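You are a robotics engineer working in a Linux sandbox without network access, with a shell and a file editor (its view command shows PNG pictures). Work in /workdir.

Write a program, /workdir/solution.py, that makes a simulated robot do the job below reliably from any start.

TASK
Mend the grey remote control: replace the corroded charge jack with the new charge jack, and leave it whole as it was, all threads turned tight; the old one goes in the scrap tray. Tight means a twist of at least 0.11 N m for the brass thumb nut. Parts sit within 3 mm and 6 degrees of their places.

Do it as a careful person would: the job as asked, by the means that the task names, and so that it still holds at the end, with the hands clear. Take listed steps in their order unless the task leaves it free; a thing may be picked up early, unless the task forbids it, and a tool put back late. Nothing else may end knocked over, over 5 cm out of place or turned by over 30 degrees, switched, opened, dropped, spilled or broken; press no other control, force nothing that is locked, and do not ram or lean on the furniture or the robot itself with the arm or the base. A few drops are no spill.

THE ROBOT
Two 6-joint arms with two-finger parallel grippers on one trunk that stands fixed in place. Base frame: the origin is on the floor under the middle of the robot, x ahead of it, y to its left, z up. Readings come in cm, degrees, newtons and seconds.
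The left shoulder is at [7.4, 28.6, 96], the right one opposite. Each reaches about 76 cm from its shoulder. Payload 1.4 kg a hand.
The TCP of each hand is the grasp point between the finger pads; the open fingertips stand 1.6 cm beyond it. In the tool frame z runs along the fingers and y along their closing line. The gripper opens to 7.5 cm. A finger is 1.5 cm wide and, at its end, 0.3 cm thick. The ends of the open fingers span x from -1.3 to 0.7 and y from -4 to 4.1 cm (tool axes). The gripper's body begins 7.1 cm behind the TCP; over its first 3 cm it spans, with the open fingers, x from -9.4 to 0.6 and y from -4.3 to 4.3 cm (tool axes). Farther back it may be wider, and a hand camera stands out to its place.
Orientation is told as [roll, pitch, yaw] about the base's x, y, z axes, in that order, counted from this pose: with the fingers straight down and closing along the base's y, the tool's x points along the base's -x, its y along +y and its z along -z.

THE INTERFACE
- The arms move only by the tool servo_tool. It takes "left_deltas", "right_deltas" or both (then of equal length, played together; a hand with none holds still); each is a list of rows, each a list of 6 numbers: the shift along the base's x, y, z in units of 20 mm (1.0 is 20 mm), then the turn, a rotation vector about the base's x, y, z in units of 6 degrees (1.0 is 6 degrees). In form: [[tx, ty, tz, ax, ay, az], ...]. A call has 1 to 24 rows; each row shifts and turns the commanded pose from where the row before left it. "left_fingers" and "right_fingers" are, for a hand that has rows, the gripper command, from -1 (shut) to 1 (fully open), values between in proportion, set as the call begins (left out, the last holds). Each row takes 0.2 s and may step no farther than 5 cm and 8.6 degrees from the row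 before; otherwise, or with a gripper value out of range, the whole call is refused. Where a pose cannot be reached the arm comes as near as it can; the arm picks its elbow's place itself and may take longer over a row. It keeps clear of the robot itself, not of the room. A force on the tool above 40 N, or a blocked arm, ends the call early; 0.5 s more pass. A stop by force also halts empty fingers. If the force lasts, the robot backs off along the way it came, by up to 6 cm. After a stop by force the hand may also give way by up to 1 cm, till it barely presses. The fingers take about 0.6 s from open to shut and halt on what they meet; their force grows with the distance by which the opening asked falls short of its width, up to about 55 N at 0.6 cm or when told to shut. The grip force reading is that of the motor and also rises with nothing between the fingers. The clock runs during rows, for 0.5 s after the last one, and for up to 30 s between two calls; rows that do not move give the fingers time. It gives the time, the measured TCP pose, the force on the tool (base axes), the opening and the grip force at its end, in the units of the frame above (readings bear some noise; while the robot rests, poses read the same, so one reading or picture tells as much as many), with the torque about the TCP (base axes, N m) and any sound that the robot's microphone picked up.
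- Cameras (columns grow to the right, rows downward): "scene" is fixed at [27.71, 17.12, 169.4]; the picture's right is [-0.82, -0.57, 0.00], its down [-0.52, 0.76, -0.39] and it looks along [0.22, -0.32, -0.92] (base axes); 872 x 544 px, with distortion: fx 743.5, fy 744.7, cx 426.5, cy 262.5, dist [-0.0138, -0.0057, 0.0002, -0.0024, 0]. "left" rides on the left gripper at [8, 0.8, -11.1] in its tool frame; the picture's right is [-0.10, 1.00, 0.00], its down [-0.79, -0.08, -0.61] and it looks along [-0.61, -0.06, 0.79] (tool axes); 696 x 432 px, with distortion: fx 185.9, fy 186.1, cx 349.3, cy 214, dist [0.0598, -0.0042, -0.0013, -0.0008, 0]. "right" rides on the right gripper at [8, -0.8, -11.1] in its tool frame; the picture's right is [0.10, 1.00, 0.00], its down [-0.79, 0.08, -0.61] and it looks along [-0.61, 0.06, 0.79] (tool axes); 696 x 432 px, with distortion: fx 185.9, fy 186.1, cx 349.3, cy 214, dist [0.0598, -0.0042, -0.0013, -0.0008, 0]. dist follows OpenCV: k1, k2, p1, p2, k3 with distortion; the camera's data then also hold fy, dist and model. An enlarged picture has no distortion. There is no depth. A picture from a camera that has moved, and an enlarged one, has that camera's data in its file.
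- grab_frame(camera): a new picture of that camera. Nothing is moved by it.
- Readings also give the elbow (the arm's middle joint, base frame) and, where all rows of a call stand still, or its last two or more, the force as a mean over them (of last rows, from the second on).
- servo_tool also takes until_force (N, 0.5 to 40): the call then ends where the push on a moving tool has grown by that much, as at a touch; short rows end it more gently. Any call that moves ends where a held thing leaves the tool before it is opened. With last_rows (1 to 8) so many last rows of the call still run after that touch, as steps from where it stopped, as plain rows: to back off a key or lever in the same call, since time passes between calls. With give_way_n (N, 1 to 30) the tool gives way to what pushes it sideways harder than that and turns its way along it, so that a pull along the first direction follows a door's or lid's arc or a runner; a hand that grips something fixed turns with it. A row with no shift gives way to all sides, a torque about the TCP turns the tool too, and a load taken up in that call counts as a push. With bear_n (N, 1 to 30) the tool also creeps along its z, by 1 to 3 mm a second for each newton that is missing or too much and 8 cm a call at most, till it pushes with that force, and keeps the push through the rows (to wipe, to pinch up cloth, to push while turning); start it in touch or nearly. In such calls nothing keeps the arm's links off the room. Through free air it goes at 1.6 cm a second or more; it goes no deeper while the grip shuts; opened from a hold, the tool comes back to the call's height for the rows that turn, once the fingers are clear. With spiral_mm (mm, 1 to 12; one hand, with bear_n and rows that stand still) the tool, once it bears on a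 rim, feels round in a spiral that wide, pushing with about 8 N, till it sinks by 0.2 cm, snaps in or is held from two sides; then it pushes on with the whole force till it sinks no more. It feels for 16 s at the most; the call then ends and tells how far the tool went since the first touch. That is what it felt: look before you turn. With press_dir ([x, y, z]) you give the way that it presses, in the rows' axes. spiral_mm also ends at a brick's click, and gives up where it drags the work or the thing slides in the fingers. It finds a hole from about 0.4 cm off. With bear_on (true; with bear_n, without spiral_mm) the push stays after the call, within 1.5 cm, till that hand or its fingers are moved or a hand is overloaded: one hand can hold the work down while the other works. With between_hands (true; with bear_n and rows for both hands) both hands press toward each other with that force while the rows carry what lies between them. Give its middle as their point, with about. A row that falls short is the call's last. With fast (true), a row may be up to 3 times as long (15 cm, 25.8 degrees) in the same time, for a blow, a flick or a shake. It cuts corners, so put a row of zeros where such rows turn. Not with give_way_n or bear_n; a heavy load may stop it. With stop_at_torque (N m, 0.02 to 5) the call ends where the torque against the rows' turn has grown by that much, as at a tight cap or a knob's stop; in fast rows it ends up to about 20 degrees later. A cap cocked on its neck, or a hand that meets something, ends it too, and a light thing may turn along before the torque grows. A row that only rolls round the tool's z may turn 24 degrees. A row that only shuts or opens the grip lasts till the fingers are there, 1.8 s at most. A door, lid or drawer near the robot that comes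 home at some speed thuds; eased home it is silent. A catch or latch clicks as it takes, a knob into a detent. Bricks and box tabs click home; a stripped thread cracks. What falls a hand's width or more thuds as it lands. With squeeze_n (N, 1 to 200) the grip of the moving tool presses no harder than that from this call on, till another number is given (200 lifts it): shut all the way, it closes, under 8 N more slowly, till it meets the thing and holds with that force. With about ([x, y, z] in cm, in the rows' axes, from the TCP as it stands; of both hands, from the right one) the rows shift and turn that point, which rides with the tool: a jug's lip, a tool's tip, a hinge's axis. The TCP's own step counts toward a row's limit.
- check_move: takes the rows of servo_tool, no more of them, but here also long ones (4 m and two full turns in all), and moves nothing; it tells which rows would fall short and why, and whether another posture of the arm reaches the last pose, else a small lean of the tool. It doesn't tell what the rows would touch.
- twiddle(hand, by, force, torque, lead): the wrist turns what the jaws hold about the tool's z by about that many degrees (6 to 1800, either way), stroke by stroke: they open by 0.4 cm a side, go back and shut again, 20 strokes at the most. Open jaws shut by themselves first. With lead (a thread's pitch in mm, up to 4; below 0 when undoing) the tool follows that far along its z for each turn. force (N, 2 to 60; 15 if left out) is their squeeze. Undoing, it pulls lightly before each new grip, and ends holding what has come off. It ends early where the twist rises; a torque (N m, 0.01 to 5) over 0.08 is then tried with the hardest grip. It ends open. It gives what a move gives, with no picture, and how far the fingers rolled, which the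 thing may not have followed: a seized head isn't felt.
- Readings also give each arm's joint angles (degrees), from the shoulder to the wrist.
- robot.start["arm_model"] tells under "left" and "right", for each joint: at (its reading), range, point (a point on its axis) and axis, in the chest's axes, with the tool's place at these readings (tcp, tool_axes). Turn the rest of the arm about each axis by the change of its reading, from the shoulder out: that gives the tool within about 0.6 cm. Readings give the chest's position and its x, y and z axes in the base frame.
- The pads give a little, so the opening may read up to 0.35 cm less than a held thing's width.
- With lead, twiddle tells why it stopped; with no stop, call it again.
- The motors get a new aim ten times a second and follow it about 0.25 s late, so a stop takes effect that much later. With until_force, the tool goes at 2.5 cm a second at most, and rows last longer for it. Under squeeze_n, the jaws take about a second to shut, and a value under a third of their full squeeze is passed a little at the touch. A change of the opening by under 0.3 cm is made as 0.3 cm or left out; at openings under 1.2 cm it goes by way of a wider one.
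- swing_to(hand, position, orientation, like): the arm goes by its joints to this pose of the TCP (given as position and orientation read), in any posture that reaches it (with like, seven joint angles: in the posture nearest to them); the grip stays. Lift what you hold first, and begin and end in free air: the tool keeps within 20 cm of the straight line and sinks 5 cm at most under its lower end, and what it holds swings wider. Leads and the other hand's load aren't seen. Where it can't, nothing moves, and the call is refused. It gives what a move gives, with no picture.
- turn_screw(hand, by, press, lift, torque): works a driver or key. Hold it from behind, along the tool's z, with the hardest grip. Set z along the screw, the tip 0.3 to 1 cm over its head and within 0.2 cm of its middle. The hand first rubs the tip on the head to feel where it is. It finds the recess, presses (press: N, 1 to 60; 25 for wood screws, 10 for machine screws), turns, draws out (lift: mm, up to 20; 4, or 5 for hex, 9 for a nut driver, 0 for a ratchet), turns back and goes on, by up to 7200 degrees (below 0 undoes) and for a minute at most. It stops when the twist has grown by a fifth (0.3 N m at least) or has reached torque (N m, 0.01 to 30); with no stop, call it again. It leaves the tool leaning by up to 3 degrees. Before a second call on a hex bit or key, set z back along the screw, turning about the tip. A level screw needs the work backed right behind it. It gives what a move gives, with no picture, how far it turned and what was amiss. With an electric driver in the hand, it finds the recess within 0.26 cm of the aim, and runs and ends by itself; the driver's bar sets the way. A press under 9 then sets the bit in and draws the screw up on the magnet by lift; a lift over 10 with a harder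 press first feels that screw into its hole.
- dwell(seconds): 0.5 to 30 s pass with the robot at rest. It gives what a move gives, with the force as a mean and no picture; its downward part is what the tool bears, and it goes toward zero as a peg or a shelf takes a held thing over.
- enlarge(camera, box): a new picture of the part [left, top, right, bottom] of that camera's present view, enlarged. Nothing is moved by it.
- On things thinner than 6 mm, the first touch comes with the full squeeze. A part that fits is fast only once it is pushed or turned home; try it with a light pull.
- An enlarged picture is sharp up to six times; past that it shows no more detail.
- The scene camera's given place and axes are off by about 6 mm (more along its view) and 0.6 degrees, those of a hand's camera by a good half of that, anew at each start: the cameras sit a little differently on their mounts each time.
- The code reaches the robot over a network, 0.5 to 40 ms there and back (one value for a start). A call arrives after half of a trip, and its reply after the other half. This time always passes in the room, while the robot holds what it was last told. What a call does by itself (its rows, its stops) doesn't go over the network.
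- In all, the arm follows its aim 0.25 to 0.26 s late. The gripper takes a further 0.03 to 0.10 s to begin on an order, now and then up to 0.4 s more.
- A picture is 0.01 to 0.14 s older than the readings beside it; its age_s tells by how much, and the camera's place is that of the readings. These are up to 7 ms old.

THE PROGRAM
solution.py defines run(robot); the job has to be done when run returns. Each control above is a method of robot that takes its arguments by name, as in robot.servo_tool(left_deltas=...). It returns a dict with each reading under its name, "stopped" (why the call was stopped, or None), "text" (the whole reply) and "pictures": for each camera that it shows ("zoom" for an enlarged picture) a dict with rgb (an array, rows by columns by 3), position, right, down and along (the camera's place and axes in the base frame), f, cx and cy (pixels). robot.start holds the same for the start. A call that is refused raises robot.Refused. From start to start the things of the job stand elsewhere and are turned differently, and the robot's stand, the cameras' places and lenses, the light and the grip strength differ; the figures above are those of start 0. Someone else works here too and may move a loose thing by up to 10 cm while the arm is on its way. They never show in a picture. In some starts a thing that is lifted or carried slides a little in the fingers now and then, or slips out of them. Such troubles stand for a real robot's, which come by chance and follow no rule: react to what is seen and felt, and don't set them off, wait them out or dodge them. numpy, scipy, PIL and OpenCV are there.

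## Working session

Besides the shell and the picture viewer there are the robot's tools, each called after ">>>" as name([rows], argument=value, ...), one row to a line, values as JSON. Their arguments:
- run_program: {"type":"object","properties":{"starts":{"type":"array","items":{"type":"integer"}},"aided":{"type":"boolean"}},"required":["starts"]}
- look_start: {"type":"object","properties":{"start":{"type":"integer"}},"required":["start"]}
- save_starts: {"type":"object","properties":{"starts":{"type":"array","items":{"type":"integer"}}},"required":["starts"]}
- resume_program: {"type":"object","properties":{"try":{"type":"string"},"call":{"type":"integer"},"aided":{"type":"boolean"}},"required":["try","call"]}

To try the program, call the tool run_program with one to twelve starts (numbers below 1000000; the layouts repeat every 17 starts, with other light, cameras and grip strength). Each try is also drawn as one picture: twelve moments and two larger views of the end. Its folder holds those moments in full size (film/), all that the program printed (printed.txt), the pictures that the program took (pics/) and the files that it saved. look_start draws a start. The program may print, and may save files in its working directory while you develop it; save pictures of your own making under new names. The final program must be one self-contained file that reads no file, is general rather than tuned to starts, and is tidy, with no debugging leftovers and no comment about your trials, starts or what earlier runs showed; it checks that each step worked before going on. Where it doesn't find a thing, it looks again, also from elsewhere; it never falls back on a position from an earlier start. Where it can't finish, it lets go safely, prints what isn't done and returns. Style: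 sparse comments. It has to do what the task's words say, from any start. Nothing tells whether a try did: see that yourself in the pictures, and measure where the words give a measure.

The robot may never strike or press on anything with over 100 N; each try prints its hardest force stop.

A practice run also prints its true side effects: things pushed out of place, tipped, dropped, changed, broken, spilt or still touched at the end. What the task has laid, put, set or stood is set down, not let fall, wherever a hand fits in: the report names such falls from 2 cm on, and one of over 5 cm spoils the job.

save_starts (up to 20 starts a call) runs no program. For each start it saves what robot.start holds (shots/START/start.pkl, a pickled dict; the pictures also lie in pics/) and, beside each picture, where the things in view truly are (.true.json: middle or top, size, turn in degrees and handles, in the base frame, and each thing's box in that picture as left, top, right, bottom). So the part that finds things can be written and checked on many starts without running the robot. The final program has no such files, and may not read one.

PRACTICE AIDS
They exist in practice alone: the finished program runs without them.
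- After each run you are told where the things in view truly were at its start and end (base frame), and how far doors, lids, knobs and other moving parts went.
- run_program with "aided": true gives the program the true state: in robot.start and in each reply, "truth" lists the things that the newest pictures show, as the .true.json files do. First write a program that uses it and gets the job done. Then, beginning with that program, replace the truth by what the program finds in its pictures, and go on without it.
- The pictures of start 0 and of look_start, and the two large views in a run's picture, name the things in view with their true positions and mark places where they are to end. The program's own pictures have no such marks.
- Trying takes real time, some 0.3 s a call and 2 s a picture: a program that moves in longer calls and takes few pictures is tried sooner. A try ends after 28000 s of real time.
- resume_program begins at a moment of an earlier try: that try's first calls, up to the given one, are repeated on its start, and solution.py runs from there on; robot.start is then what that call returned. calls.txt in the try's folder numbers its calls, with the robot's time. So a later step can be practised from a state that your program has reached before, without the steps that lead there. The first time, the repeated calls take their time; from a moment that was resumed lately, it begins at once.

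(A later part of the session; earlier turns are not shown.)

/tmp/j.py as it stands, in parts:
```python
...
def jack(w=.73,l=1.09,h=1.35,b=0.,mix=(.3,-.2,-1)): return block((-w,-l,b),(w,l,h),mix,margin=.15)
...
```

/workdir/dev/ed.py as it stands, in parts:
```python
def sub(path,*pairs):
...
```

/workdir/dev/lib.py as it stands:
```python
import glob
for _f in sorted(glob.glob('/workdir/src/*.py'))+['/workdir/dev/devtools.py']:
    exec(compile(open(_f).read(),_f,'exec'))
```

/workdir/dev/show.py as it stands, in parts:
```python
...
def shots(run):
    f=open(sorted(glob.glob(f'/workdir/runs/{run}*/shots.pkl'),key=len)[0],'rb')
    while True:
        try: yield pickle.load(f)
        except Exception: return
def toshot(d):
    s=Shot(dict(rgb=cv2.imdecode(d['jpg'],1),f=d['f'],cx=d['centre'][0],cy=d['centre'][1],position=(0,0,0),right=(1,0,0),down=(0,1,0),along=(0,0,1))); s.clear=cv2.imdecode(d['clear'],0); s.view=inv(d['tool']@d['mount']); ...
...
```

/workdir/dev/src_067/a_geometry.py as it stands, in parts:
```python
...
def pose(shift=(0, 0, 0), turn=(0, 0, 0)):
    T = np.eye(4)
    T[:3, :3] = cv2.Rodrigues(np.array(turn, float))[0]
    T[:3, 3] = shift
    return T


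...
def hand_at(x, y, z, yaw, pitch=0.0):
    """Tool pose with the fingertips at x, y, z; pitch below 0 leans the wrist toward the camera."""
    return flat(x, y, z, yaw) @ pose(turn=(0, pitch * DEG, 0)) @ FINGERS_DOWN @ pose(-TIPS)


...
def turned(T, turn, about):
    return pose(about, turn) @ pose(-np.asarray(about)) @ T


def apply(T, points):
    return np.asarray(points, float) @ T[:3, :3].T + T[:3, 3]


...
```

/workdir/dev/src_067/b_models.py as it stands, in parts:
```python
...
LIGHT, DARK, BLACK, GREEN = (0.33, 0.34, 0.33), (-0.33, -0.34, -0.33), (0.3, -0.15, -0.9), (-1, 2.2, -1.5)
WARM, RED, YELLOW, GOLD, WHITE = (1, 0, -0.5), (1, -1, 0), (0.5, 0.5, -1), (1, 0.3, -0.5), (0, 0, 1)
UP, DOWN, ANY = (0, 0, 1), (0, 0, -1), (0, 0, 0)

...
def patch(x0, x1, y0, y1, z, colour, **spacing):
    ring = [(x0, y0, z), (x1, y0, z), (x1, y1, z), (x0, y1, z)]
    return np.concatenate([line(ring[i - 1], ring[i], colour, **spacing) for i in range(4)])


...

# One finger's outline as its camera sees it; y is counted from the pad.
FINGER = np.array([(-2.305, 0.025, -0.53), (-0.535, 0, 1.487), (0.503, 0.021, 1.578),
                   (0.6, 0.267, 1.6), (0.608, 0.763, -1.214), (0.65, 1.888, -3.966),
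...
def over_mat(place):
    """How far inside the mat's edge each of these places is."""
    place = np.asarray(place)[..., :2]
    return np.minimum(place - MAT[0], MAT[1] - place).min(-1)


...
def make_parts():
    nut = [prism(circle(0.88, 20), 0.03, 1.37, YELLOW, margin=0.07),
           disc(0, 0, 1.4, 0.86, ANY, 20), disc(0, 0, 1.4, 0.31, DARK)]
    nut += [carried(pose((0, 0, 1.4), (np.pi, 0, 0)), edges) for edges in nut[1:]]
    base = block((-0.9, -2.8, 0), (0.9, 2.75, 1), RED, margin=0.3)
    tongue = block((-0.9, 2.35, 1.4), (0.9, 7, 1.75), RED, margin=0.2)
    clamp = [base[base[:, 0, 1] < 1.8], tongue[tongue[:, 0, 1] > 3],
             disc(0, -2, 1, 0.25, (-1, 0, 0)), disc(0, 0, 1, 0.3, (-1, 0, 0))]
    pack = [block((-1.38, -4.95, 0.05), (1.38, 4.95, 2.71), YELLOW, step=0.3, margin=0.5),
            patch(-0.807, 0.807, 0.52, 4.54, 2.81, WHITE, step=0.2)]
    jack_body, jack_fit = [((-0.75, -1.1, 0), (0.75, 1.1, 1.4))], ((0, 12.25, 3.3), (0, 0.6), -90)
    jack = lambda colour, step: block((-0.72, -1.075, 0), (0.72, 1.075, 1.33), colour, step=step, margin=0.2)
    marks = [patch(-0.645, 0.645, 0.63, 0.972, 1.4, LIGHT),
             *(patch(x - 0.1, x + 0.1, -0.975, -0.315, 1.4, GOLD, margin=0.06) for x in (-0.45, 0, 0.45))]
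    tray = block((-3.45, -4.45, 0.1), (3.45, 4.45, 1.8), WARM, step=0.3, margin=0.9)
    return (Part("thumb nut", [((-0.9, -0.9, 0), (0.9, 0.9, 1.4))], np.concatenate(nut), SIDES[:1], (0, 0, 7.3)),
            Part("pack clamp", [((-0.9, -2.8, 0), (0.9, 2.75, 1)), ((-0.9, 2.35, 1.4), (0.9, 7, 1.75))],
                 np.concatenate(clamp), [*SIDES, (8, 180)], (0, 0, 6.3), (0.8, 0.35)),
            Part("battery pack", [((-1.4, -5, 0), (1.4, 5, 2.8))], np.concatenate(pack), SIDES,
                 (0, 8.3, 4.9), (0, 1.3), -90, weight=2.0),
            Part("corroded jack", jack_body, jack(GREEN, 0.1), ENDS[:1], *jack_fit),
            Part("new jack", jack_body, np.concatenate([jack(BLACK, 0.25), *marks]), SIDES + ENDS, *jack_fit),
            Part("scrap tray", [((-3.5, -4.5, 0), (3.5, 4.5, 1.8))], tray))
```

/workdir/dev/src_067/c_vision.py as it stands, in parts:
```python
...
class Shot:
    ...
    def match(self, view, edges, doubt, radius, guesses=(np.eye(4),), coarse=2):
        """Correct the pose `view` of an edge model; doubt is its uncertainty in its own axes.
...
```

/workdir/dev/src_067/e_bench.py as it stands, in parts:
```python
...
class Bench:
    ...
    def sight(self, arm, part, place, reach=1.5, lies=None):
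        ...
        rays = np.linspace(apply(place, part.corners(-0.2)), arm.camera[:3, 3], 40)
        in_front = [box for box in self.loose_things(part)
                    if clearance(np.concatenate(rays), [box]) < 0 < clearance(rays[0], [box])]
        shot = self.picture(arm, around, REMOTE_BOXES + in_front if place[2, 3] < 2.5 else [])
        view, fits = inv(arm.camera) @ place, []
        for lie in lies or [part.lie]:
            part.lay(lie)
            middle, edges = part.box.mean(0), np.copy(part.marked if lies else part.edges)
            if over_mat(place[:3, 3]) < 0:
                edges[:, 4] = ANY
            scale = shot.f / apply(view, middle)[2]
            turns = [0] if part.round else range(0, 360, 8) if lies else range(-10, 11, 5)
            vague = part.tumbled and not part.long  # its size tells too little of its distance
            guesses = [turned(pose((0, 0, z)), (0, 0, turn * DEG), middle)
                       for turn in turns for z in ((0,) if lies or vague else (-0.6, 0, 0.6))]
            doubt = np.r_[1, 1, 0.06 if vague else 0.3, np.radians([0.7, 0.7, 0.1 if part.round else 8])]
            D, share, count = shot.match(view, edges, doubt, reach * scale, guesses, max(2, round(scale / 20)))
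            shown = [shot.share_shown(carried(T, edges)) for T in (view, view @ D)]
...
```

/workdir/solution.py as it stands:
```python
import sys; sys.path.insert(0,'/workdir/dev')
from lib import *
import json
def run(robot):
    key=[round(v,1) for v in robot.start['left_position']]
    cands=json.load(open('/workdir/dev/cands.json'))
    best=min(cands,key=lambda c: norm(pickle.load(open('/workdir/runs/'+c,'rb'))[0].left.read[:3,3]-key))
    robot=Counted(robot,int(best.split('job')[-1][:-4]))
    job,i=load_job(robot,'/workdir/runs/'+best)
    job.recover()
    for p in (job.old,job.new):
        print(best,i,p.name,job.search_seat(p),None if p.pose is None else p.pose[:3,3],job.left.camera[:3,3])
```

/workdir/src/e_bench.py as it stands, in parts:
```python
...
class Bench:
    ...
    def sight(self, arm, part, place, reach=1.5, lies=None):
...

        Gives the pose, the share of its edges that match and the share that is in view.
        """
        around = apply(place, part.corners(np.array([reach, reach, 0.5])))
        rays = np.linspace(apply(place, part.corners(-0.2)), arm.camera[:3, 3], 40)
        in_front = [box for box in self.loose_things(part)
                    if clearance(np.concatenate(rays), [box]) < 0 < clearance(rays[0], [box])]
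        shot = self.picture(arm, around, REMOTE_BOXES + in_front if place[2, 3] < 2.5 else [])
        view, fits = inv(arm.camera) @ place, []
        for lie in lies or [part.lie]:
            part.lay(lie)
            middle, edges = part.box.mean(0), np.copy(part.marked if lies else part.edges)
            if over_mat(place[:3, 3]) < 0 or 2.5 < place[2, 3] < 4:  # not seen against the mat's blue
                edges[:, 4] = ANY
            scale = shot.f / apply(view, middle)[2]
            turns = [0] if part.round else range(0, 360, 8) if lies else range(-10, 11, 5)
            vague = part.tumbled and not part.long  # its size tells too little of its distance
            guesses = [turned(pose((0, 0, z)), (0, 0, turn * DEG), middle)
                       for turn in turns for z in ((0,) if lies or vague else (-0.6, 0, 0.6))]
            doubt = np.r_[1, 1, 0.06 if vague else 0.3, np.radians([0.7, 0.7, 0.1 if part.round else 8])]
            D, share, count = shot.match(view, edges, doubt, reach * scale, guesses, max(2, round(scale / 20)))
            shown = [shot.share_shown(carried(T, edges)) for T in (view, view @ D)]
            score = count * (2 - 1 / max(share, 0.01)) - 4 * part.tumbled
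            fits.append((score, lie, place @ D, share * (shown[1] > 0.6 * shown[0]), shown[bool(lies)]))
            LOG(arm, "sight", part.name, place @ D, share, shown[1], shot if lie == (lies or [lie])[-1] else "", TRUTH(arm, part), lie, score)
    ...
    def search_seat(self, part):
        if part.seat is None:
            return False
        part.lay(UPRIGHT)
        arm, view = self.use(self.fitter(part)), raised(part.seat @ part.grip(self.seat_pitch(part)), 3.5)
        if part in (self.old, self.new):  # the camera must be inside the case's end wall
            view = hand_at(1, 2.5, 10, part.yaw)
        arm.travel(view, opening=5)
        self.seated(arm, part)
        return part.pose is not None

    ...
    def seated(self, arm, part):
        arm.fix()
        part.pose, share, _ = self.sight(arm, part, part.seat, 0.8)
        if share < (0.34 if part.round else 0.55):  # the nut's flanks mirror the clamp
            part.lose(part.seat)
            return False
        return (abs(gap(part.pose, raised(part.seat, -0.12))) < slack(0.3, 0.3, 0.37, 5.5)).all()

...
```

>>> resume_program(try="070_start413", call=266, aided=true)

```text
start 413: the program ran to its end; ended at 464 s after 12 calls; force stops 0; side effects: none; picture: runs/074_start413/film.png
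truly, at the start (base frame, cm): yellow battery pack middle [46.9, -7.1, 81.5], turned -90.0 degrees; red pack clamp middle [46.9, -13.3, 82.4], turned -90.0 degrees; new charge jack middle [41.2, -3.4, 75.9], turned -146.0 degrees; brass thumb nut middle [46.9, -15.4, 83.2], turned -90.0 degrees; scrap tray top [54.9, 10.0, 75.6], turned -103.0 degrees; grey remote control middle [52.9, -11.2, 79.4], turned -90.0 degrees; repair board middle [52.5, -13.2, 76.2], turned -90.0 degrees; scrap tray middle [54.9, 10.0, 76.1], turned -103.0 degrees
truly, at the end (base frame, cm): yellow battery pack middle [40.2, 8.7, 76.6], turned -90.0 degrees; red pack clamp middle [43.1, -32.3, 76.1], turned -90.0 degrees; new charge jack middle [41.2, -3.4, 75.9], turned -146.0 degrees; brass thumb nut middle [53.0, -33.4, 75.9], turned 48.0 degrees; corroded charge jack middle [54.9, 10.1, 76.3], turned -90.0 degrees; scrap tray top [54.9, 10.0, 75.6], turned -103.0 degrees; grey remote control middle [52.8, -11.1, 79.4], turned -90.0 degrees; repair board middle [52.5, -13.2, 76.2], turned -90.0 degrees; scrap tray middle [54.9, 10.0, 76.1], turned -103.0 degrees; repair leaflet middle [84.3, -11.3, 87.3], turned -79.0 degrees
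truly, parts that move: brown carton right bottom flap turns from 90 (shut) to 0 (open) degrees: -0 at the start, -0 to -0 on the way, -0 at the end; brown carton back bottom flap turns from 90 (shut) to 0 (open) degrees: 0 at the start, 0 to 0 on the way, 0 at the end; brown carton right wall turns from 90 (shut) to 0 (open) degrees: 2 at the start, 2 to 2 on the way, 2 at the end; brown carton back wall turns from 90 (shut) to 0 (open) degrees: 178 at the start, 178 to 178 on the way, 178 at the end; brown carton right top flap turns from 90 (shut) to 0 (open) degrees: -0 at the start, -0 to -0 on the way, -0 at the end; brown carton back top flap turns from 90 (shut) to 0 (open) degrees: 0 at the start, 0 to 0 on the way, 0 at the end
070_start413/job266.pkl 5 corroded jack True [-0.33 12.45  3.89] [-2.06 14.3  18.76]
070_start413/job266.pkl 5 new jack False None [-2.1  14.37 18.29]
```

>>> resume_program(try="070_start416", call=208, aided=true)

```text
start 416: the program ran to its end; ended at 368 s after 12 calls; force stops 0; side effects: none; picture: runs/075_start416/film.png
truly, at the start (base frame, cm): yellow battery pack middle [46.9, -7.0, 81.5], turned -90.0 degrees; red pack clamp middle [46.9, -13.3, 82.4], turned -90.0 degrees; new charge jack middle [50.5, 2.2, 75.9], turned 49.0 degrees; brass thumb nut middle [46.9, -15.4, 83.2], turned -90.0 degrees; scrap tray top [57.0, 8.3, 75.6], turned -90.0 degrees; grey remote control middle [52.9, -11.2, 79.4], turned -90.0 degrees; repair board middle [52.5, -13.2, 76.2], turned -90.0 degrees; scrap tray middle [57.0, 8.3, 76.1], turned -90.0 degrees
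truly, at the end (base frame, cm): yellow battery pack middle [40.9, 8.6, 76.6], turned -90.0 degrees; red pack clamp middle [42.6, -31.8, 76.1], turned -91.0 degrees; new charge jack middle [50.5, 2.2, 75.9], turned 49.0 degrees; brass thumb nut middle [52.7, -33.0, 75.9], turned -96.0 degrees; corroded charge jack middle [46.8, -3.1, 79.2], turned -90.0 degrees; scrap tray top [57.0, 8.3, 75.6], turned -90.0 degrees; grey remote control middle [52.8, -11.2, 79.4], turned -90.0 degrees; repair board middle [52.5, -13.2, 76.2], turned -90.0 degrees; scrap tray middle [57.0, 8.3, 76.1], turned -90.0 degrees; repair leaflet middle [82.9, -14.9, 87.3], turned -81.0 degrees
truly, parts that move: brown carton right bottom flap turns from 90 (shut) to 0 (open) degrees: -0 at the start, -0 to -0 on the way, -0 at the end; brown carton back bottom flap turns from 90 (shut) to 0 (open) degrees: 0 at the start, 0 to 0 on the way, 0 at the end; brown carton right wall turns from 90 (shut) to 0 (open) degrees: 2 at the start, 2 to 2 on the way, 2 at the end
070_start416/job208.pkl 4 corroded jack True [ 0.22 12.06  2.62] [-2.54 13.95 17.58]
070_start416/job208.pkl 4 new jack True [ 0.01 12.22  3.36] [-2.59 13.95 17.83]
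```

```bash
cd /workdir && grep -h -E "sight|fix|travel" runs/074*/log.txt runs/075*/log.txt | cut -c1-170; python dev/show.py 074,075 "tag=='sight'" 2 0.7
```

```text
272 l travel [0.51 -0.43 -0.40 21.98 21.55 0.03] pop
273 l fix [-0.01 0.11 -0.02 -0.13 0.13 0.09] 0.76 269
274 l sight corroded jack [-0.33 12.45 3.89 0.01 -0.05 2.92] 0.79 0.26 T(8.10 25.37 0.40 y-0 t0) (0, 0) 11.00
276 l travel [0.74 -0.56 0.32 21.17 20.93 -0.00] pop
277 l fix [-0.07 -0.05 -0.01 -0.07 -0.03 0.04] 0.73 264
278 l sight new jack [-0.15 12.26 3.31 -0.02 0.05 4.91] 0.52 0.36 T(-5.60 11.87 0.00 y-56 t0) (0, 0) 1.00
214 l travel [0.53 -0.63 0.49 20.33 21.68 -0.14] 
215 l fix [-0.09 0.02 0.01 0.16 0.22 -0.10] 0.71 255
216 l sight corroded jack [0.22 12.06 2.62 0.02 -0.11 0.10] 0.79 0.33 T(0.00 12.27 3.30 y-0 t0) (0, 0) 14.00
218 l travel [0.56 -0.74 0.25 20.72 21.63 -0.06] 
219 l fix [0.07 0.06 0.02 0.07 0.12 -0.09] 0.70 249
220 l sight new jack [0.01 12.22 3.36 0.00 -0.06 0.13] 0.87 0.30 T(3.70 17.57 0.00 y139 t0) (0, 0) 17.00
4 [274, 278, 216, 220]
```

View /tmp/k.png

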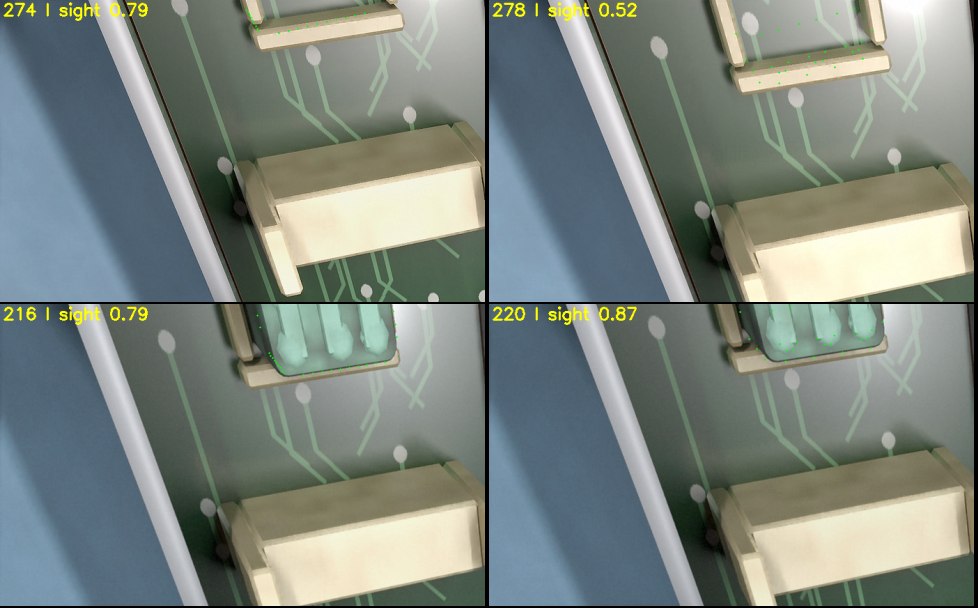

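```bash
cd /workdir && python - <<'E'
import sys; sys.path.insert(0,'dev')
from ed import *
sub('e_bench.py','hand_at(1, 2.5, 10, part.yaw)','hand_at(3, 11, 10, 0)',
'''# the camera must be inside the case's end wall''','''# from there the case's end wall would hide it''',
'''            if over_mat(place[:3, 3]) < 0 or 2.5 < place[2, 3] < 4:  # not seen against the mat's blue
''','''            if over_mat(place[:3, 3]) < 0:
''',
'''            middle, edges = part.box.mean(0), np.copy(part.marked if lies else part.edges)
''','''            middle, edges = part.box.mean(0), np.copy(JACK_MARKS if sunk else part.marked if lies else part.edges)
''',
'''        view, fits = inv(arm.camera) @ place, []
''','''        view, fits = inv(arm.camera) @ place, []
        sunk = norm((place - self.new.seat)[:3, 3]) < 1  # the jack's empty seat has the jack's outline
''',
'''vague = part.tumbled and not part.long''','''vague = sunk or part.tumbled and not part.long''')
sub('b_models.py','''    marks = [patch(-0.645, 0.645, 0.63, 0.972, 1.4, LIGHT),
             *(patch(x - 0.1, x + 0.1, -0.975, -0.315, 1.4, GOLD, margin=0.06) for x in (-0.45, 0, 0.45))]
''','',
'[jack(BLACK, 0.25), *marks]','[jack(BLACK, 0.25), JACK_MARKS]',
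'''
# One finger's outline''','''JACK_MARKS = np.concatenate([
    patch(-0.645, 0.645, 0.63, 0.972, 1.4, LIGHT),
    *(patch(x - 0.1, x + 0.1, -0.975, -0.315, 1.4, GOLD, margin=0.06) for x in (-0.45, 0, 0.45))])

# One finger's outline''')
E
```

```text
(no output)
```

>>> resume_program(try="070_start413", call=266, aided=true)

```text
start 413: the program ran to its end; ended at 465 s after 12 calls; force stops 0; side effects: none; picture: runs/076_start413/film.png
truly, at the start (base frame, cm): yellow battery pack middle [46.9, -7.1, 81.5], turned -90.0 degrees; red pack clamp middle [46.9, -13.3, 82.4], turned -90.0 degrees; new charge jack middle [41.2, -3.4, 75.9], turned -146.0 degrees; brass thumb nut middle [46.9, -15.4, 83.2], turned -90.0 degrees; scrap tray top [54.9, 10.0, 75.6], turned -103.0 degrees; grey remote control middle [52.9, -11.2, 79.4], turned -90.0 degrees; repair board middle [52.5, -13.2, 76.2], turned -90.0 degrees; scrap tray middle [54.9, 10.0, 76.1], turned -103.0 degrees
truly, at the end (base frame, cm): yellow battery pack middle [40.2, 8.7, 76.6], turned -90.0 degrees; red pack clamp middle [43.1, -32.3, 76.1], turned -90.0 degrees; new charge jack middle [41.2, -3.4, 75.9], turned -146.0 degrees; brass thumb nut middle [53.0, -33.4, 75.9], turned 48.0 degrees; corroded charge jack middle [54.9, 10.1, 76.3], turned -90.0 degrees; scrap tray top [54.9, 10.0, 75.6], turned -103.0 degrees; grey remote control middle [52.8, -11.1, 79.4], turned -90.0 degrees; repair board middle [52.5, -13.2, 76.2], turned -90.0 degrees; scrap tray middle [54.9, 10.0, 76.1], turned -103.0 degrees; repair leaflet middle [84.3, -11.3, 87.3], turned -79.0 degrees; red tape gun middle [72.4, 25.9, 76.9], turned 2.0 degrees
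truly, parts that move: brown carton right bottom flap turns from 90 (shut) to 0 (open) degrees: -0 at the start, -0 to -0 on the way, -0 at the end; brown carton right wall turns from 90 (shut) to 0 (open) degrees: 2 at the start, 2 to 2 on the way, 2 at the end; brown carton back bottom flap turns from 90 (shut) to 0 (open) degrees: 0 at the start, 0 to 0 on the way, 0 at the end; brown carton back wall turns from 90 (shut) to 0 (open) degrees: 178 at the start, 178 to 178 on the way, 178 at the end; brown carton right top flap turns from 90 (shut) to 0 (open) degrees: -0 at the start, -0 to -0 on the way, -0 at the end
070_start413/job266.pkl 5 corroded jack False None [-8.45 14.72 18.45]
070_start413/job266.pkl 5 new jack False None [-8.36 14.69 18.62]
```

>>> resume_program(try="070_start416", call=208, aided=true)

```text
start 416: the program ran to its end; ended at 369 s after 12 calls; force stops 0; side effects: none; picture: runs/077_start416/film.png
truly, at the start (base frame, cm): yellow battery pack middle [46.9, -7.0, 81.5], turned -90.0 degrees; red pack clamp middle [46.9, -13.3, 82.4], turned -90.0 degrees; new charge jack middle [50.5, 2.2, 75.9], turned 49.0 degrees; brass thumb nut middle [46.9, -15.4, 83.2], turned -90.0 degrees; scrap tray top [57.0, 8.3, 75.6], turned -90.0 degrees; grey remote control middle [52.9, -11.2, 79.4], turned -90.0 degrees; repair board middle [52.5, -13.2, 76.2], turned -90.0 degrees; scrap tray middle [57.0, 8.3, 76.1], turned -90.0 degrees
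truly, at the end (base frame, cm): yellow battery pack middle [40.9, 8.6, 76.6], turned -90.0 degrees; red pack clamp middle [42.6, -31.8, 76.1], turned -91.0 degrees; new charge jack middle [50.5, 2.2, 75.9], turned 49.0 degrees; brass thumb nut middle [52.7, -33.0, 75.9], turned -96.0 degrees; corroded charge jack middle [46.8, -3.1, 79.2], turned -90.0 degrees; scrap tray top [57.0, 8.3, 75.6], turned -90.0 degrees; grey remote control middle [52.8, -11.2, 79.4], turned -90.0 degrees; repair board middle [52.5, -13.2, 76.2], turned -90.0 degrees; scrap tray middle [57.0, 8.3, 76.1], turned -90.0 degrees; repair leaflet middle [82.9, -14.9, 87.3], turned -81.0 degrees; red tape gun middle [72.3, 25.9, 76.9], turned 2.0 degrees
truly, parts that move: brown carton back bottom flap turns from 90 (shut) to 0 (open) degrees: 0 at the start, 0 to 0 on the way, 0 at the end; brown carton right wall turns from 90 (shut) to 0 (open) degrees: 2 at the start, 2 to 2 on the way, 2 at the end
070_start416/job208.pkl 4 corroded jack False None [-7.25 13.27 20.47]
070_start416/job208.pkl 4 new jack False None [-7.24 13.2  19.83]
```

>>> resume_program(try="070_start415", call=330, aided=true)

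```text
start 415: the program ran to its end; ended at 545 s after 12 calls; force stops 0; side effects: none; picture: runs/078_start415/film.png
truly, at the start (base frame, cm): yellow battery pack middle [41.9, -12.1, 81.5], turned -90.0 degrees; red pack clamp middle [41.9, -18.3, 82.4], turned -90.0 degrees; new charge jack middle [44.1, -1.1, 75.9], turned 178.0 degrees; brass thumb nut middle [41.9, -20.4, 83.2], turned -90.0 degrees; scrap tray top [52.0, 3.3, 75.6], turned -90.0 degrees; grey remote control middle [47.9, -16.2, 79.4], turned -90.0 degrees; repair board middle [47.5, -18.2, 76.2], turned -90.0 degrees; scrap tray middle [52.0, 3.3, 76.1], turned -90.0 degrees
truly, at the end (base frame, cm): yellow battery pack middle [35.1, 3.3, 76.6], turned -90.0 degrees; red pack clamp middle [38.0, -37.4, 76.1], turned -91.0 degrees; new charge jack middle [41.8, -8.0, 79.2], turned -90.0 degrees; brass thumb nut middle [47.9, -38.3, 75.9], turned -10.0 degrees; corroded charge jack middle [52.1, 2.4, 76.3], turned -90.0 degrees; scrap tray top [52.0, 3.3, 75.6], turned -90.0 degrees; grey remote control middle [47.8, -16.1, 79.4], turned -90.0 degrees; repair board middle [47.5, -18.2, 76.2], turned -90.0 degrees; scrap tray middle [52.0, 3.3, 76.1], turned -90.0 degrees; repair leaflet middle [75.4, -14.6, 87.3], turned -90.0 degrees; red tape gun middle [67.4, 20.9, 76.9], turned 2.0 degrees
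070_start415/job330.pkl 6 corroded jack True [ 0.04 12.29  3.31] [-8.01 14.1  20.7 ]
070_start415/job330.pkl 6 new jack True [ 0.02 12.29  3.31] [-7.77 14.36 20.52]
```

```bash
cd /workdir && grep -h -E "sight|fix|travel" runs/07[678]*/log.txt | cut -c1-170; python dev/show.py 076,077,078 "tag=='sight'" 2 0.6
```

```text
272 l travel [0.50 -0.43 0.48 14.60 18.63 0.09] pop
273 l fix [-0.08 -0.02 0.06 0.11 -0.09 0.14] 0.78 325
274 l sight corroded jack [0.73 12.60 3.30 0.01 0.01 -0.30] 0.31 1.00 T(8.10 25.37 0.40 y-0 t0) (0, 0) -18.00
276 l travel [0.45 -0.34 0.10 14.87 19.32 0.02] pop
277 l fix [0.07 -0.05 0.00 0.01 0.11 0.10] 0.77 330
278 l sight new jack [0.75 12.61 3.30 0.00 -0.01 -0.19] 0.35 1.00 T(-5.60 11.87 0.00 y-56 t0) (0, 0) -14.00
214 l travel [-0.07 -0.03 -0.99 11.58 15.81 -0.04] 
215 l fix [-0.04 -0.07 0.32 0.11 0.37 0.06] 0.84 369
216 l sight corroded jack [0.45 12.73 3.30 -0.02 0.00 2.69] 0.29 1.00 T(0.00 12.27 3.30 y-0 t0) (0, 0) -20.00
218 l travel [0.18 -0.09 -0.49 11.32 15.35 -0.01] 
219 l fix [0.02 -0.01 -0.03 0.04 -0.03 0.10] 0.84 361
220 l sight new jack [-0.81 12.74 3.29 0.00 0.03 -3.11] 0.31 1.00 T(3.70 17.57 0.00 y139 t0) (0, 0) -18.00
336 l travel [0.46 -0.31 -0.25 13.05 12.88 0.08] snap
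337 l fix [-0.13 0.06 -0.03 0.04 0.08 -0.17] 0.86 354
338 l sight corroded jack [0.04 12.29 3.31 -0.11 -0.10 0.69] 0.79 1.00 T(10.30 22.67 0.40 y-0 t0) (0, 0) 28.00
340 l travel [0.48 -0.60 0.16 12.59 11.90 -0.09] snap
341 l fix [-0.04 -0.04 -0.04 0.03 -0.05 0.13] 0.86 365
342 l sight new jack [0.02 12.29 3.31 -0.13 -0.15 0.70] 0.79 1.00 T(0.00 12.27 3.30 y-0 t0) (0, 0) 28.00
6 [274, 278, 216, 220, 338, 342]
```

View /tmp/k.png

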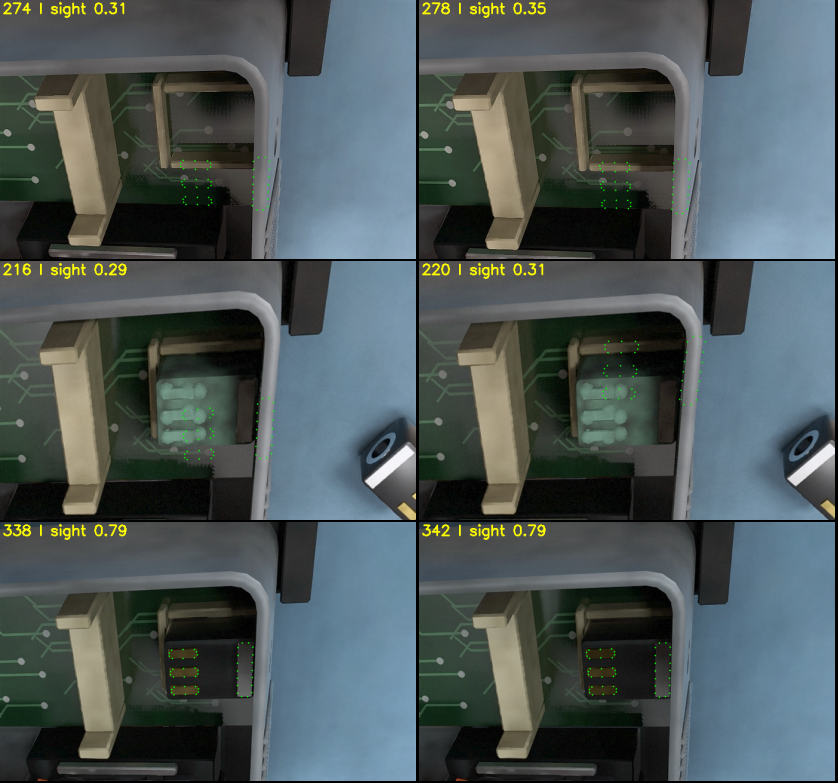

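```bash
cd /workdir && python - <<'E'
import sys; sys.path.insert(0,'dev')
from show import *
seat=pose((0,12.25,3.3))
for name,TEAL,w,y1,z in (('a',(-1,1,0.2),0.1,-0.315,1.4),('b',(-1,1,0.2),0.12,-0.1,1.5),('c',(-1.5,1.5,0.4),0.12,-0.1,1.5),('d',(-1.5,1.5,0.4),0.14,-0.1,1.45),('e',(-2,2,0.3),0.13,-0.1,1.5)):
    E=np.concatenate([patch(-0.7,0.7,-1.075,0.63,1.4,TEAL),*(patch(x-w,x+w,-0.975,y1,z,TEAL,margin=0.06) for x in (-.45,0,.45))])
    print(name,len(E))
    for r in ('072','077','074','076','078'):
        for d in shots(r):
            if d['tag']!='sight': continue
            s=toshot(d); view=s.view@seat; scale=s.f/apply(view,(0,0,.7))[2]
            g=[turned(np.eye(4),(0,0,t*DEG),(0,0,.7)) for t in range(-10,11,5)]
            D,sh,c=s.match(view,E,np.r_[1,1,.06,np.radians([.7,.7,8])],.8*scale,g,max(2,round(scale/20)))
            print('  ',r,'%.2f'%sh,D[:2,3],end='')
    print()
E
```

```text
a 66
   072 0.68 [-0.01   0.043]   072 0.68 [0.007 0.026]   077 0.53 [0.015 0.01 ]   077 0.52 [0.02  0.003]   074 0.55 [-0.161  0.192]   074 0.44 [-0.335  0.207]   076 0.17 [ 0.529 -0.667]   076 0.18 [ 0.591 -0.793]   078 0.14 [ 0.723 -0.738]   078 0.14 [ 0.779 -0.137]
b 78
   072 0.64 [-0.026  0.045]   072 0.64 [-0.012  0.024]   077 0.54 [-0.013  0.006]   077 0.49 [-0.016  0.003]   074 0.46 [-0.311  0.189]   074 0.39 [-0.177  0.209]   076 0.15 [ 0.528 -0.353]   076 0.18 [ 0.592 -0.981]   078 0.10 [ 0.714 -0.062]   078 0.17 [ 0.778 -0.224]
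c 78
   072 0.77 [-0.015  0.045]   072 0.76 [-0.011  0.026]   077 0.64 [-0.02   0.013]   077 0.64 [-0.023  0.01 ]   074 0.80 [-0.045  0.196]   074 0.52 [-0.328  0.208]   076 0.19 [ 0.546 -0.364]   076 0.19 [ 0.578 -0.371]   078 0.19 [ 0.677 -0.309]   078 0.21 [ 0.778 -0.225]
d 78
   072 0.60 [-0.028  0.045]   072 0.56 [-0.019  0.023]   077 0.56 [-0.019  0.011]   077 0.54 [-0.019  0.007]   074 0.73 [-0.16   0.193]   074 0.48 [-0.174  0.21 ]   076 0.19 [ 0.53  -0.475]   076 0.18 [ 0.531 -0.406]   078 0.19 [ 0.732 -0.472]   078 0.18 [ 0.776 -0.294]
e 78
   072 0.67 [-0.011  0.046]   072 0.72 [0.004 0.028]   077 0.60 [-0.021  0.013]   077 0.64 [-0.017  0.006]   074 0.82 [-0.163  0.192]   074 0.56 [-0.179  0.131]   076 0.18 [ 0.526 -0.421]   076 0.18 [ 0.579 -0.38 ]   078 0.21 [ 0.713 -0.478]   078 0.22 [ 0.778 -0.23 ]
```

```bash
cd /workdir && python - <<'E'
import sys; sys.path.insert(0,'dev')
from ed import *
sub('b_models.py',
'''JACK_MARKS = np.concatenate([
    patch(-0.645, 0.645, 0.63, 0.972, 1.4, LIGHT),
    *(patch(x - 0.1, x + 0.1, -0.975, -0.315, 1.4, GOLD, margin=0.06) for x in (-0.45, 0, 0.45))])
''','''NEW_JACK_TOP = np.concatenate([
    patch(-0.645, 0.645, 0.63, 0.972, 1.4, LIGHT),
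    *(patch(x - 0.1, x + 0.1, -0.975, -0.315, 1.4, GOLD, margin=0.06) for x in (-0.45, 0, 0.45))])
OLD_JACK_TOP = np.concatenate([
    patch(-0.7, 0.7, -1.075, 0.63, 1.4, TEAL),
    *(patch(x - 0.12, x + 0.12, -0.975, -0.1, 1.5, TEAL, margin=0.06) for x in (-0.45, 0, 0.45))])
''','[jack(BLACK, 0.25), JACK_MARKS]','[jack(BLACK, 0.25), NEW_JACK_TOP]',
'''UP, DOWN, ANY = (0, 0, 1), (0, 0, -1), (0, 0, 0)''','''TEAL, ANY = (-1.5, 1.5, 0.4), (0, 0, 0)
UP, DOWN = (0, 0, 1), (0, 0, -1)''')
sub('e_bench.py',
'''            middle, edges = part.box.mean(0), np.copy(JACK_MARKS if sunk else part.marked if lies else part.edges)
            if over_mat''','''            middle, edges = part.box.mean(0), np.copy(part.marked if lies else part.edges)
            if sunk:
                edges = OLD_JACK_TOP if part is self.old else NEW_JACK_TOP
            elif over_mat''',
'''(0.34 if part.round else 0.55):  # the nut's flanks mirror the clamp''','''(0.34 if part in (self.nut, self.old) else 0.55):  # their edges are faint''')
E
dev/drv.sh "'071_start503/job265.pkl',attempts=3,stop=4"
```

```text
(no output)
```

>>> resume_program(try="071_start503", call=265, aided=true)

```text
start 503: the program ran to its end; ended at 512 s after 54 calls; force stops 0; side effects: none; picture: runs/079_start503/film.png
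truly, at the start (base frame, cm): yellow battery pack middle [41.9, -12.1, 81.5], turned -90.0 degrees; red pack clamp middle [41.9, -18.3, 82.4], turned -90.0 degrees; new charge jack middle [52.3, -4.1, 75.9], turned -1.0 degrees; brass thumb nut middle [41.9, -20.4, 83.2], turned -90.0 degrees; scrap tray top [52.0, 3.3, 75.6], turned -90.0 degrees; grey remote control middle [47.9, -16.2, 79.4], turned -90.0 degrees; repair board middle [47.5, -18.2, 76.2], turned -90.0 degrees; scrap tray middle [52.0, 3.3, 76.1], turned -90.0 degrees
truly, at the end (base frame, cm): yellow battery pack middle [34.8, 3.7, 76.6], turned -90.0 degrees; red pack clamp middle [37.9, -37.4, 76.1], turned -90.0 degrees; new charge jack middle [52.3, -4.1, 75.9], turned -1.0 degrees; brass thumb nut middle [48.1, -38.1, 75.9], turned -7.0 degrees; corroded charge jack middle [51.7, 3.0, 76.3], turned -90.0 degrees; scrap tray top [52.0, 3.3, 75.6], turned -90.0 degrees; scrap tray middle [52.0, 3.3, 76.1], turned -90.0 degrees; grey remote control middle [47.8, -16.2, 79.4], turned -90.0 degrees; repair board middle [47.5, -18.2, 76.2], turned -90.0 degrees; red tape gun middle [67.4, 20.9, 76.9], turned 2.0 degrees; repair leaflet middle [77.9, -16.3, 87.3], turned -79.0 degrees; brown carton right bottom flap middle [55.3, 39.5, 74.4], turned to -0.0 degrees (shut 90.0, open 0.0); brown carton right wall middle [63.0, 39.5, 74.4], turned to 2.0 degrees (shut 90.0, open 0.0); brown carton back bottom flap middle [54.9, 42.5, 75.1], turned to 0.0 degrees (shut 90.0, open 0.0); brown carton back wall middle [63.0, 42.5, 75.1], turned to 178.0 degrees (shut 90.0, open 0.0); brown carton back top flap middle [71.1, 42.5, 75.1], turned to 0.0 degrees (shut 90.0, open 0.0)
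truly, parts that move: brown carton right bottom flap turns from 90 (shut) to 0 (open) degrees: -0 at the start, -0 to -0 on the way, -0 at the end; brown carton back bottom flap turns from 90 (shut) to 0 (open) degrees: 0 at the start, 0 to 0 on the way, 0 at the end; brown carton front bottom flap turns from 90 (shut) to 0 (open) degrees: 0 at the start, 0 to 0 on the way, 0 at the end; brown carton right wall turns from 90 (shut) to 0 (open) degrees: 2 at the start, 2 to 2 on the way, 2 at the end; brown carton back wall turns from 90 (shut) to 0 (open) degrees: 178 at the start, 178 to 178 on the way, 178 at the end; brown carton left bottom flap turns from 90 (shut) to 0 (open) degrees: 0 at the start, 0 to 0 on the way, 0 at the end; brown carton right top flap turns from 90 (shut) to 0 (open) degrees: -0 at the start, -0 to -0 on the way, -0 at the end; brown carton back top flap turns from 90 (shut) to 0 (open) degrees: 0 at the start, 0 to 0 on the way, 0 at the end
4@266 real 112s
```

```bash
cd /workdir && grep -h -E "sight|TROUB|STOP" runs/079*/log.txt | cut -c1-170; python - <<'E'
from PIL import Image
im=Image.open('/workdir/runs/068_start413/film.png'); print(im.size)
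E
ls runs/068_start413/film; cat runs/068_start413/printed.txt
```

```text
273 l sight corroded jack [-0.02 12.27 3.31 -0.09 0.03 -0.21] 0.58 1.00 T(0.00 12.27 3.30 y-0 t0) (0, 0) 12.00
311 l sight scrap tray [9.73 23.78 0.36 -0.82 0.13 179.61] 0.77 0.92 T(10.20 23.67 -0.00 y-0 t0) (0, 0) 41.00
319 l sight corroded jack [9.68 23.35 0.56 0.35 -0.95 0.78] 1.00 1.00 T(9.90 23.37 0.40 y-0 t0) (0, 0) 72.00
(1280, 1000)
00_0s.png
01_36s.png
02_72s.png
03_102s.png
04_150s.png
05_222s.png
06_314s.png
07_441s.png
08_614s.png
09_726s.png
10_855s.png
11_973s.png
The new jack is in, the remote control is whole again, and the old jack is in the scrap tray.
```

View /workdir/runs/068_start413/film.png

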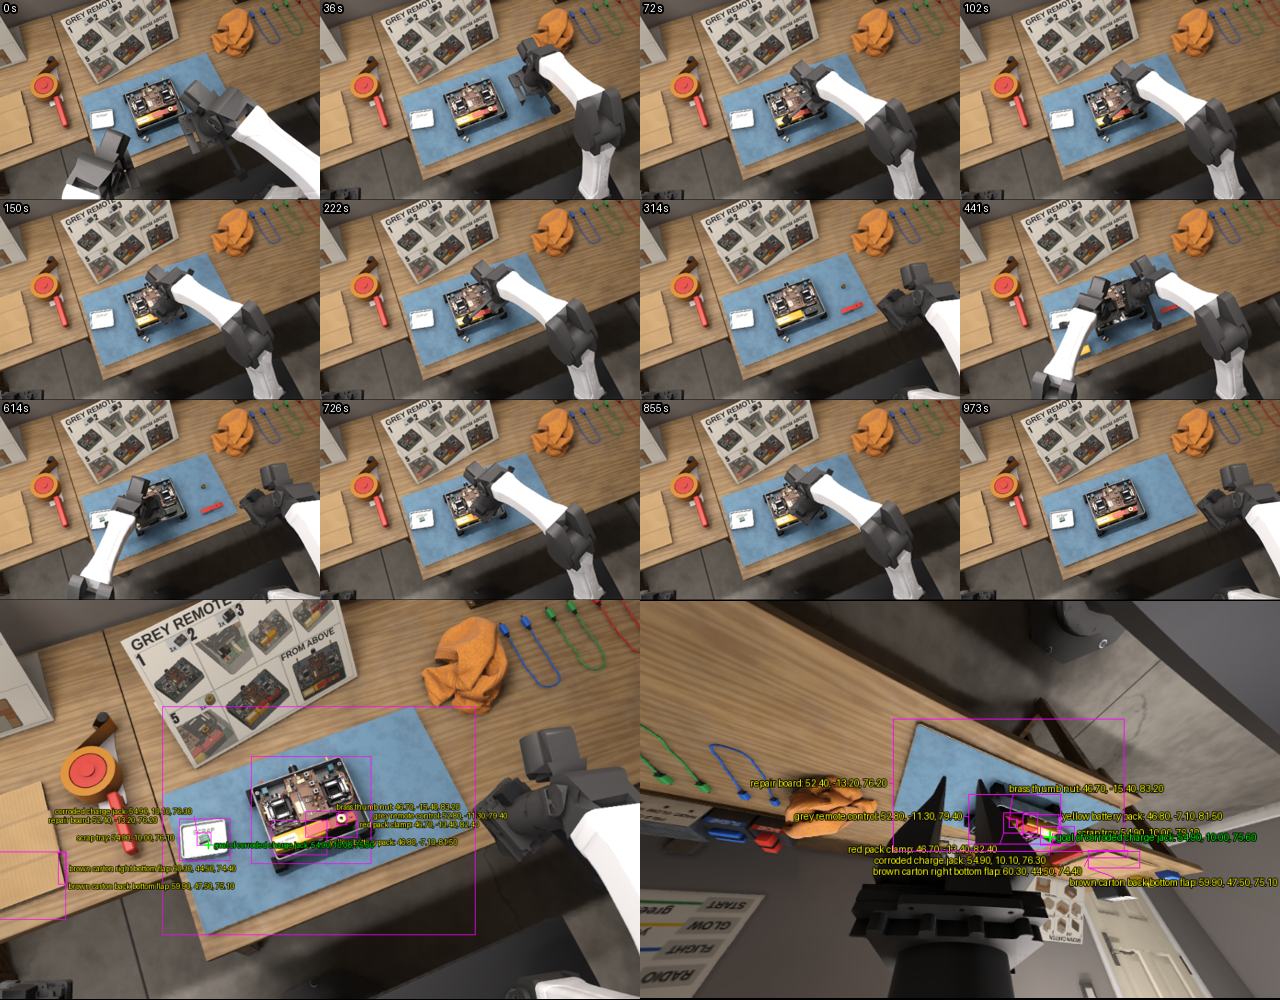

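```bash
cd /workdir && cat dev/build.py && python dev/build.py && wc -l solution.py && python -m pyflakes solution.py 2>&1 | head; awk 'length>120' solution.py
```

```text
import glob,re
out=[]
for f in sorted(glob.glob('/workdir/src/*.py')):
    for l in open(f).read().rstrip('\n').split('\n'):
        if l.strip().startswith('LOG(') or l.rstrip().endswith('# LOG'): continue
        out.append(l)
    out+=['','']
s=re.sub(r'\n{4,}','\n\n\n','\n'.join(out).rstrip('\n')+'\n')
assert 'LOG' not in s and 'TRUTH' not in s
compile(s,'solution.py','exec')
open('/workdir/solution.py','w').write(s); print(len(s.split('\n')),'lines; longest',max(map(len,s.split('\n'))))
1802 lines; longest 120
1801 solution.py
python3.13: No module named pyflakes
```

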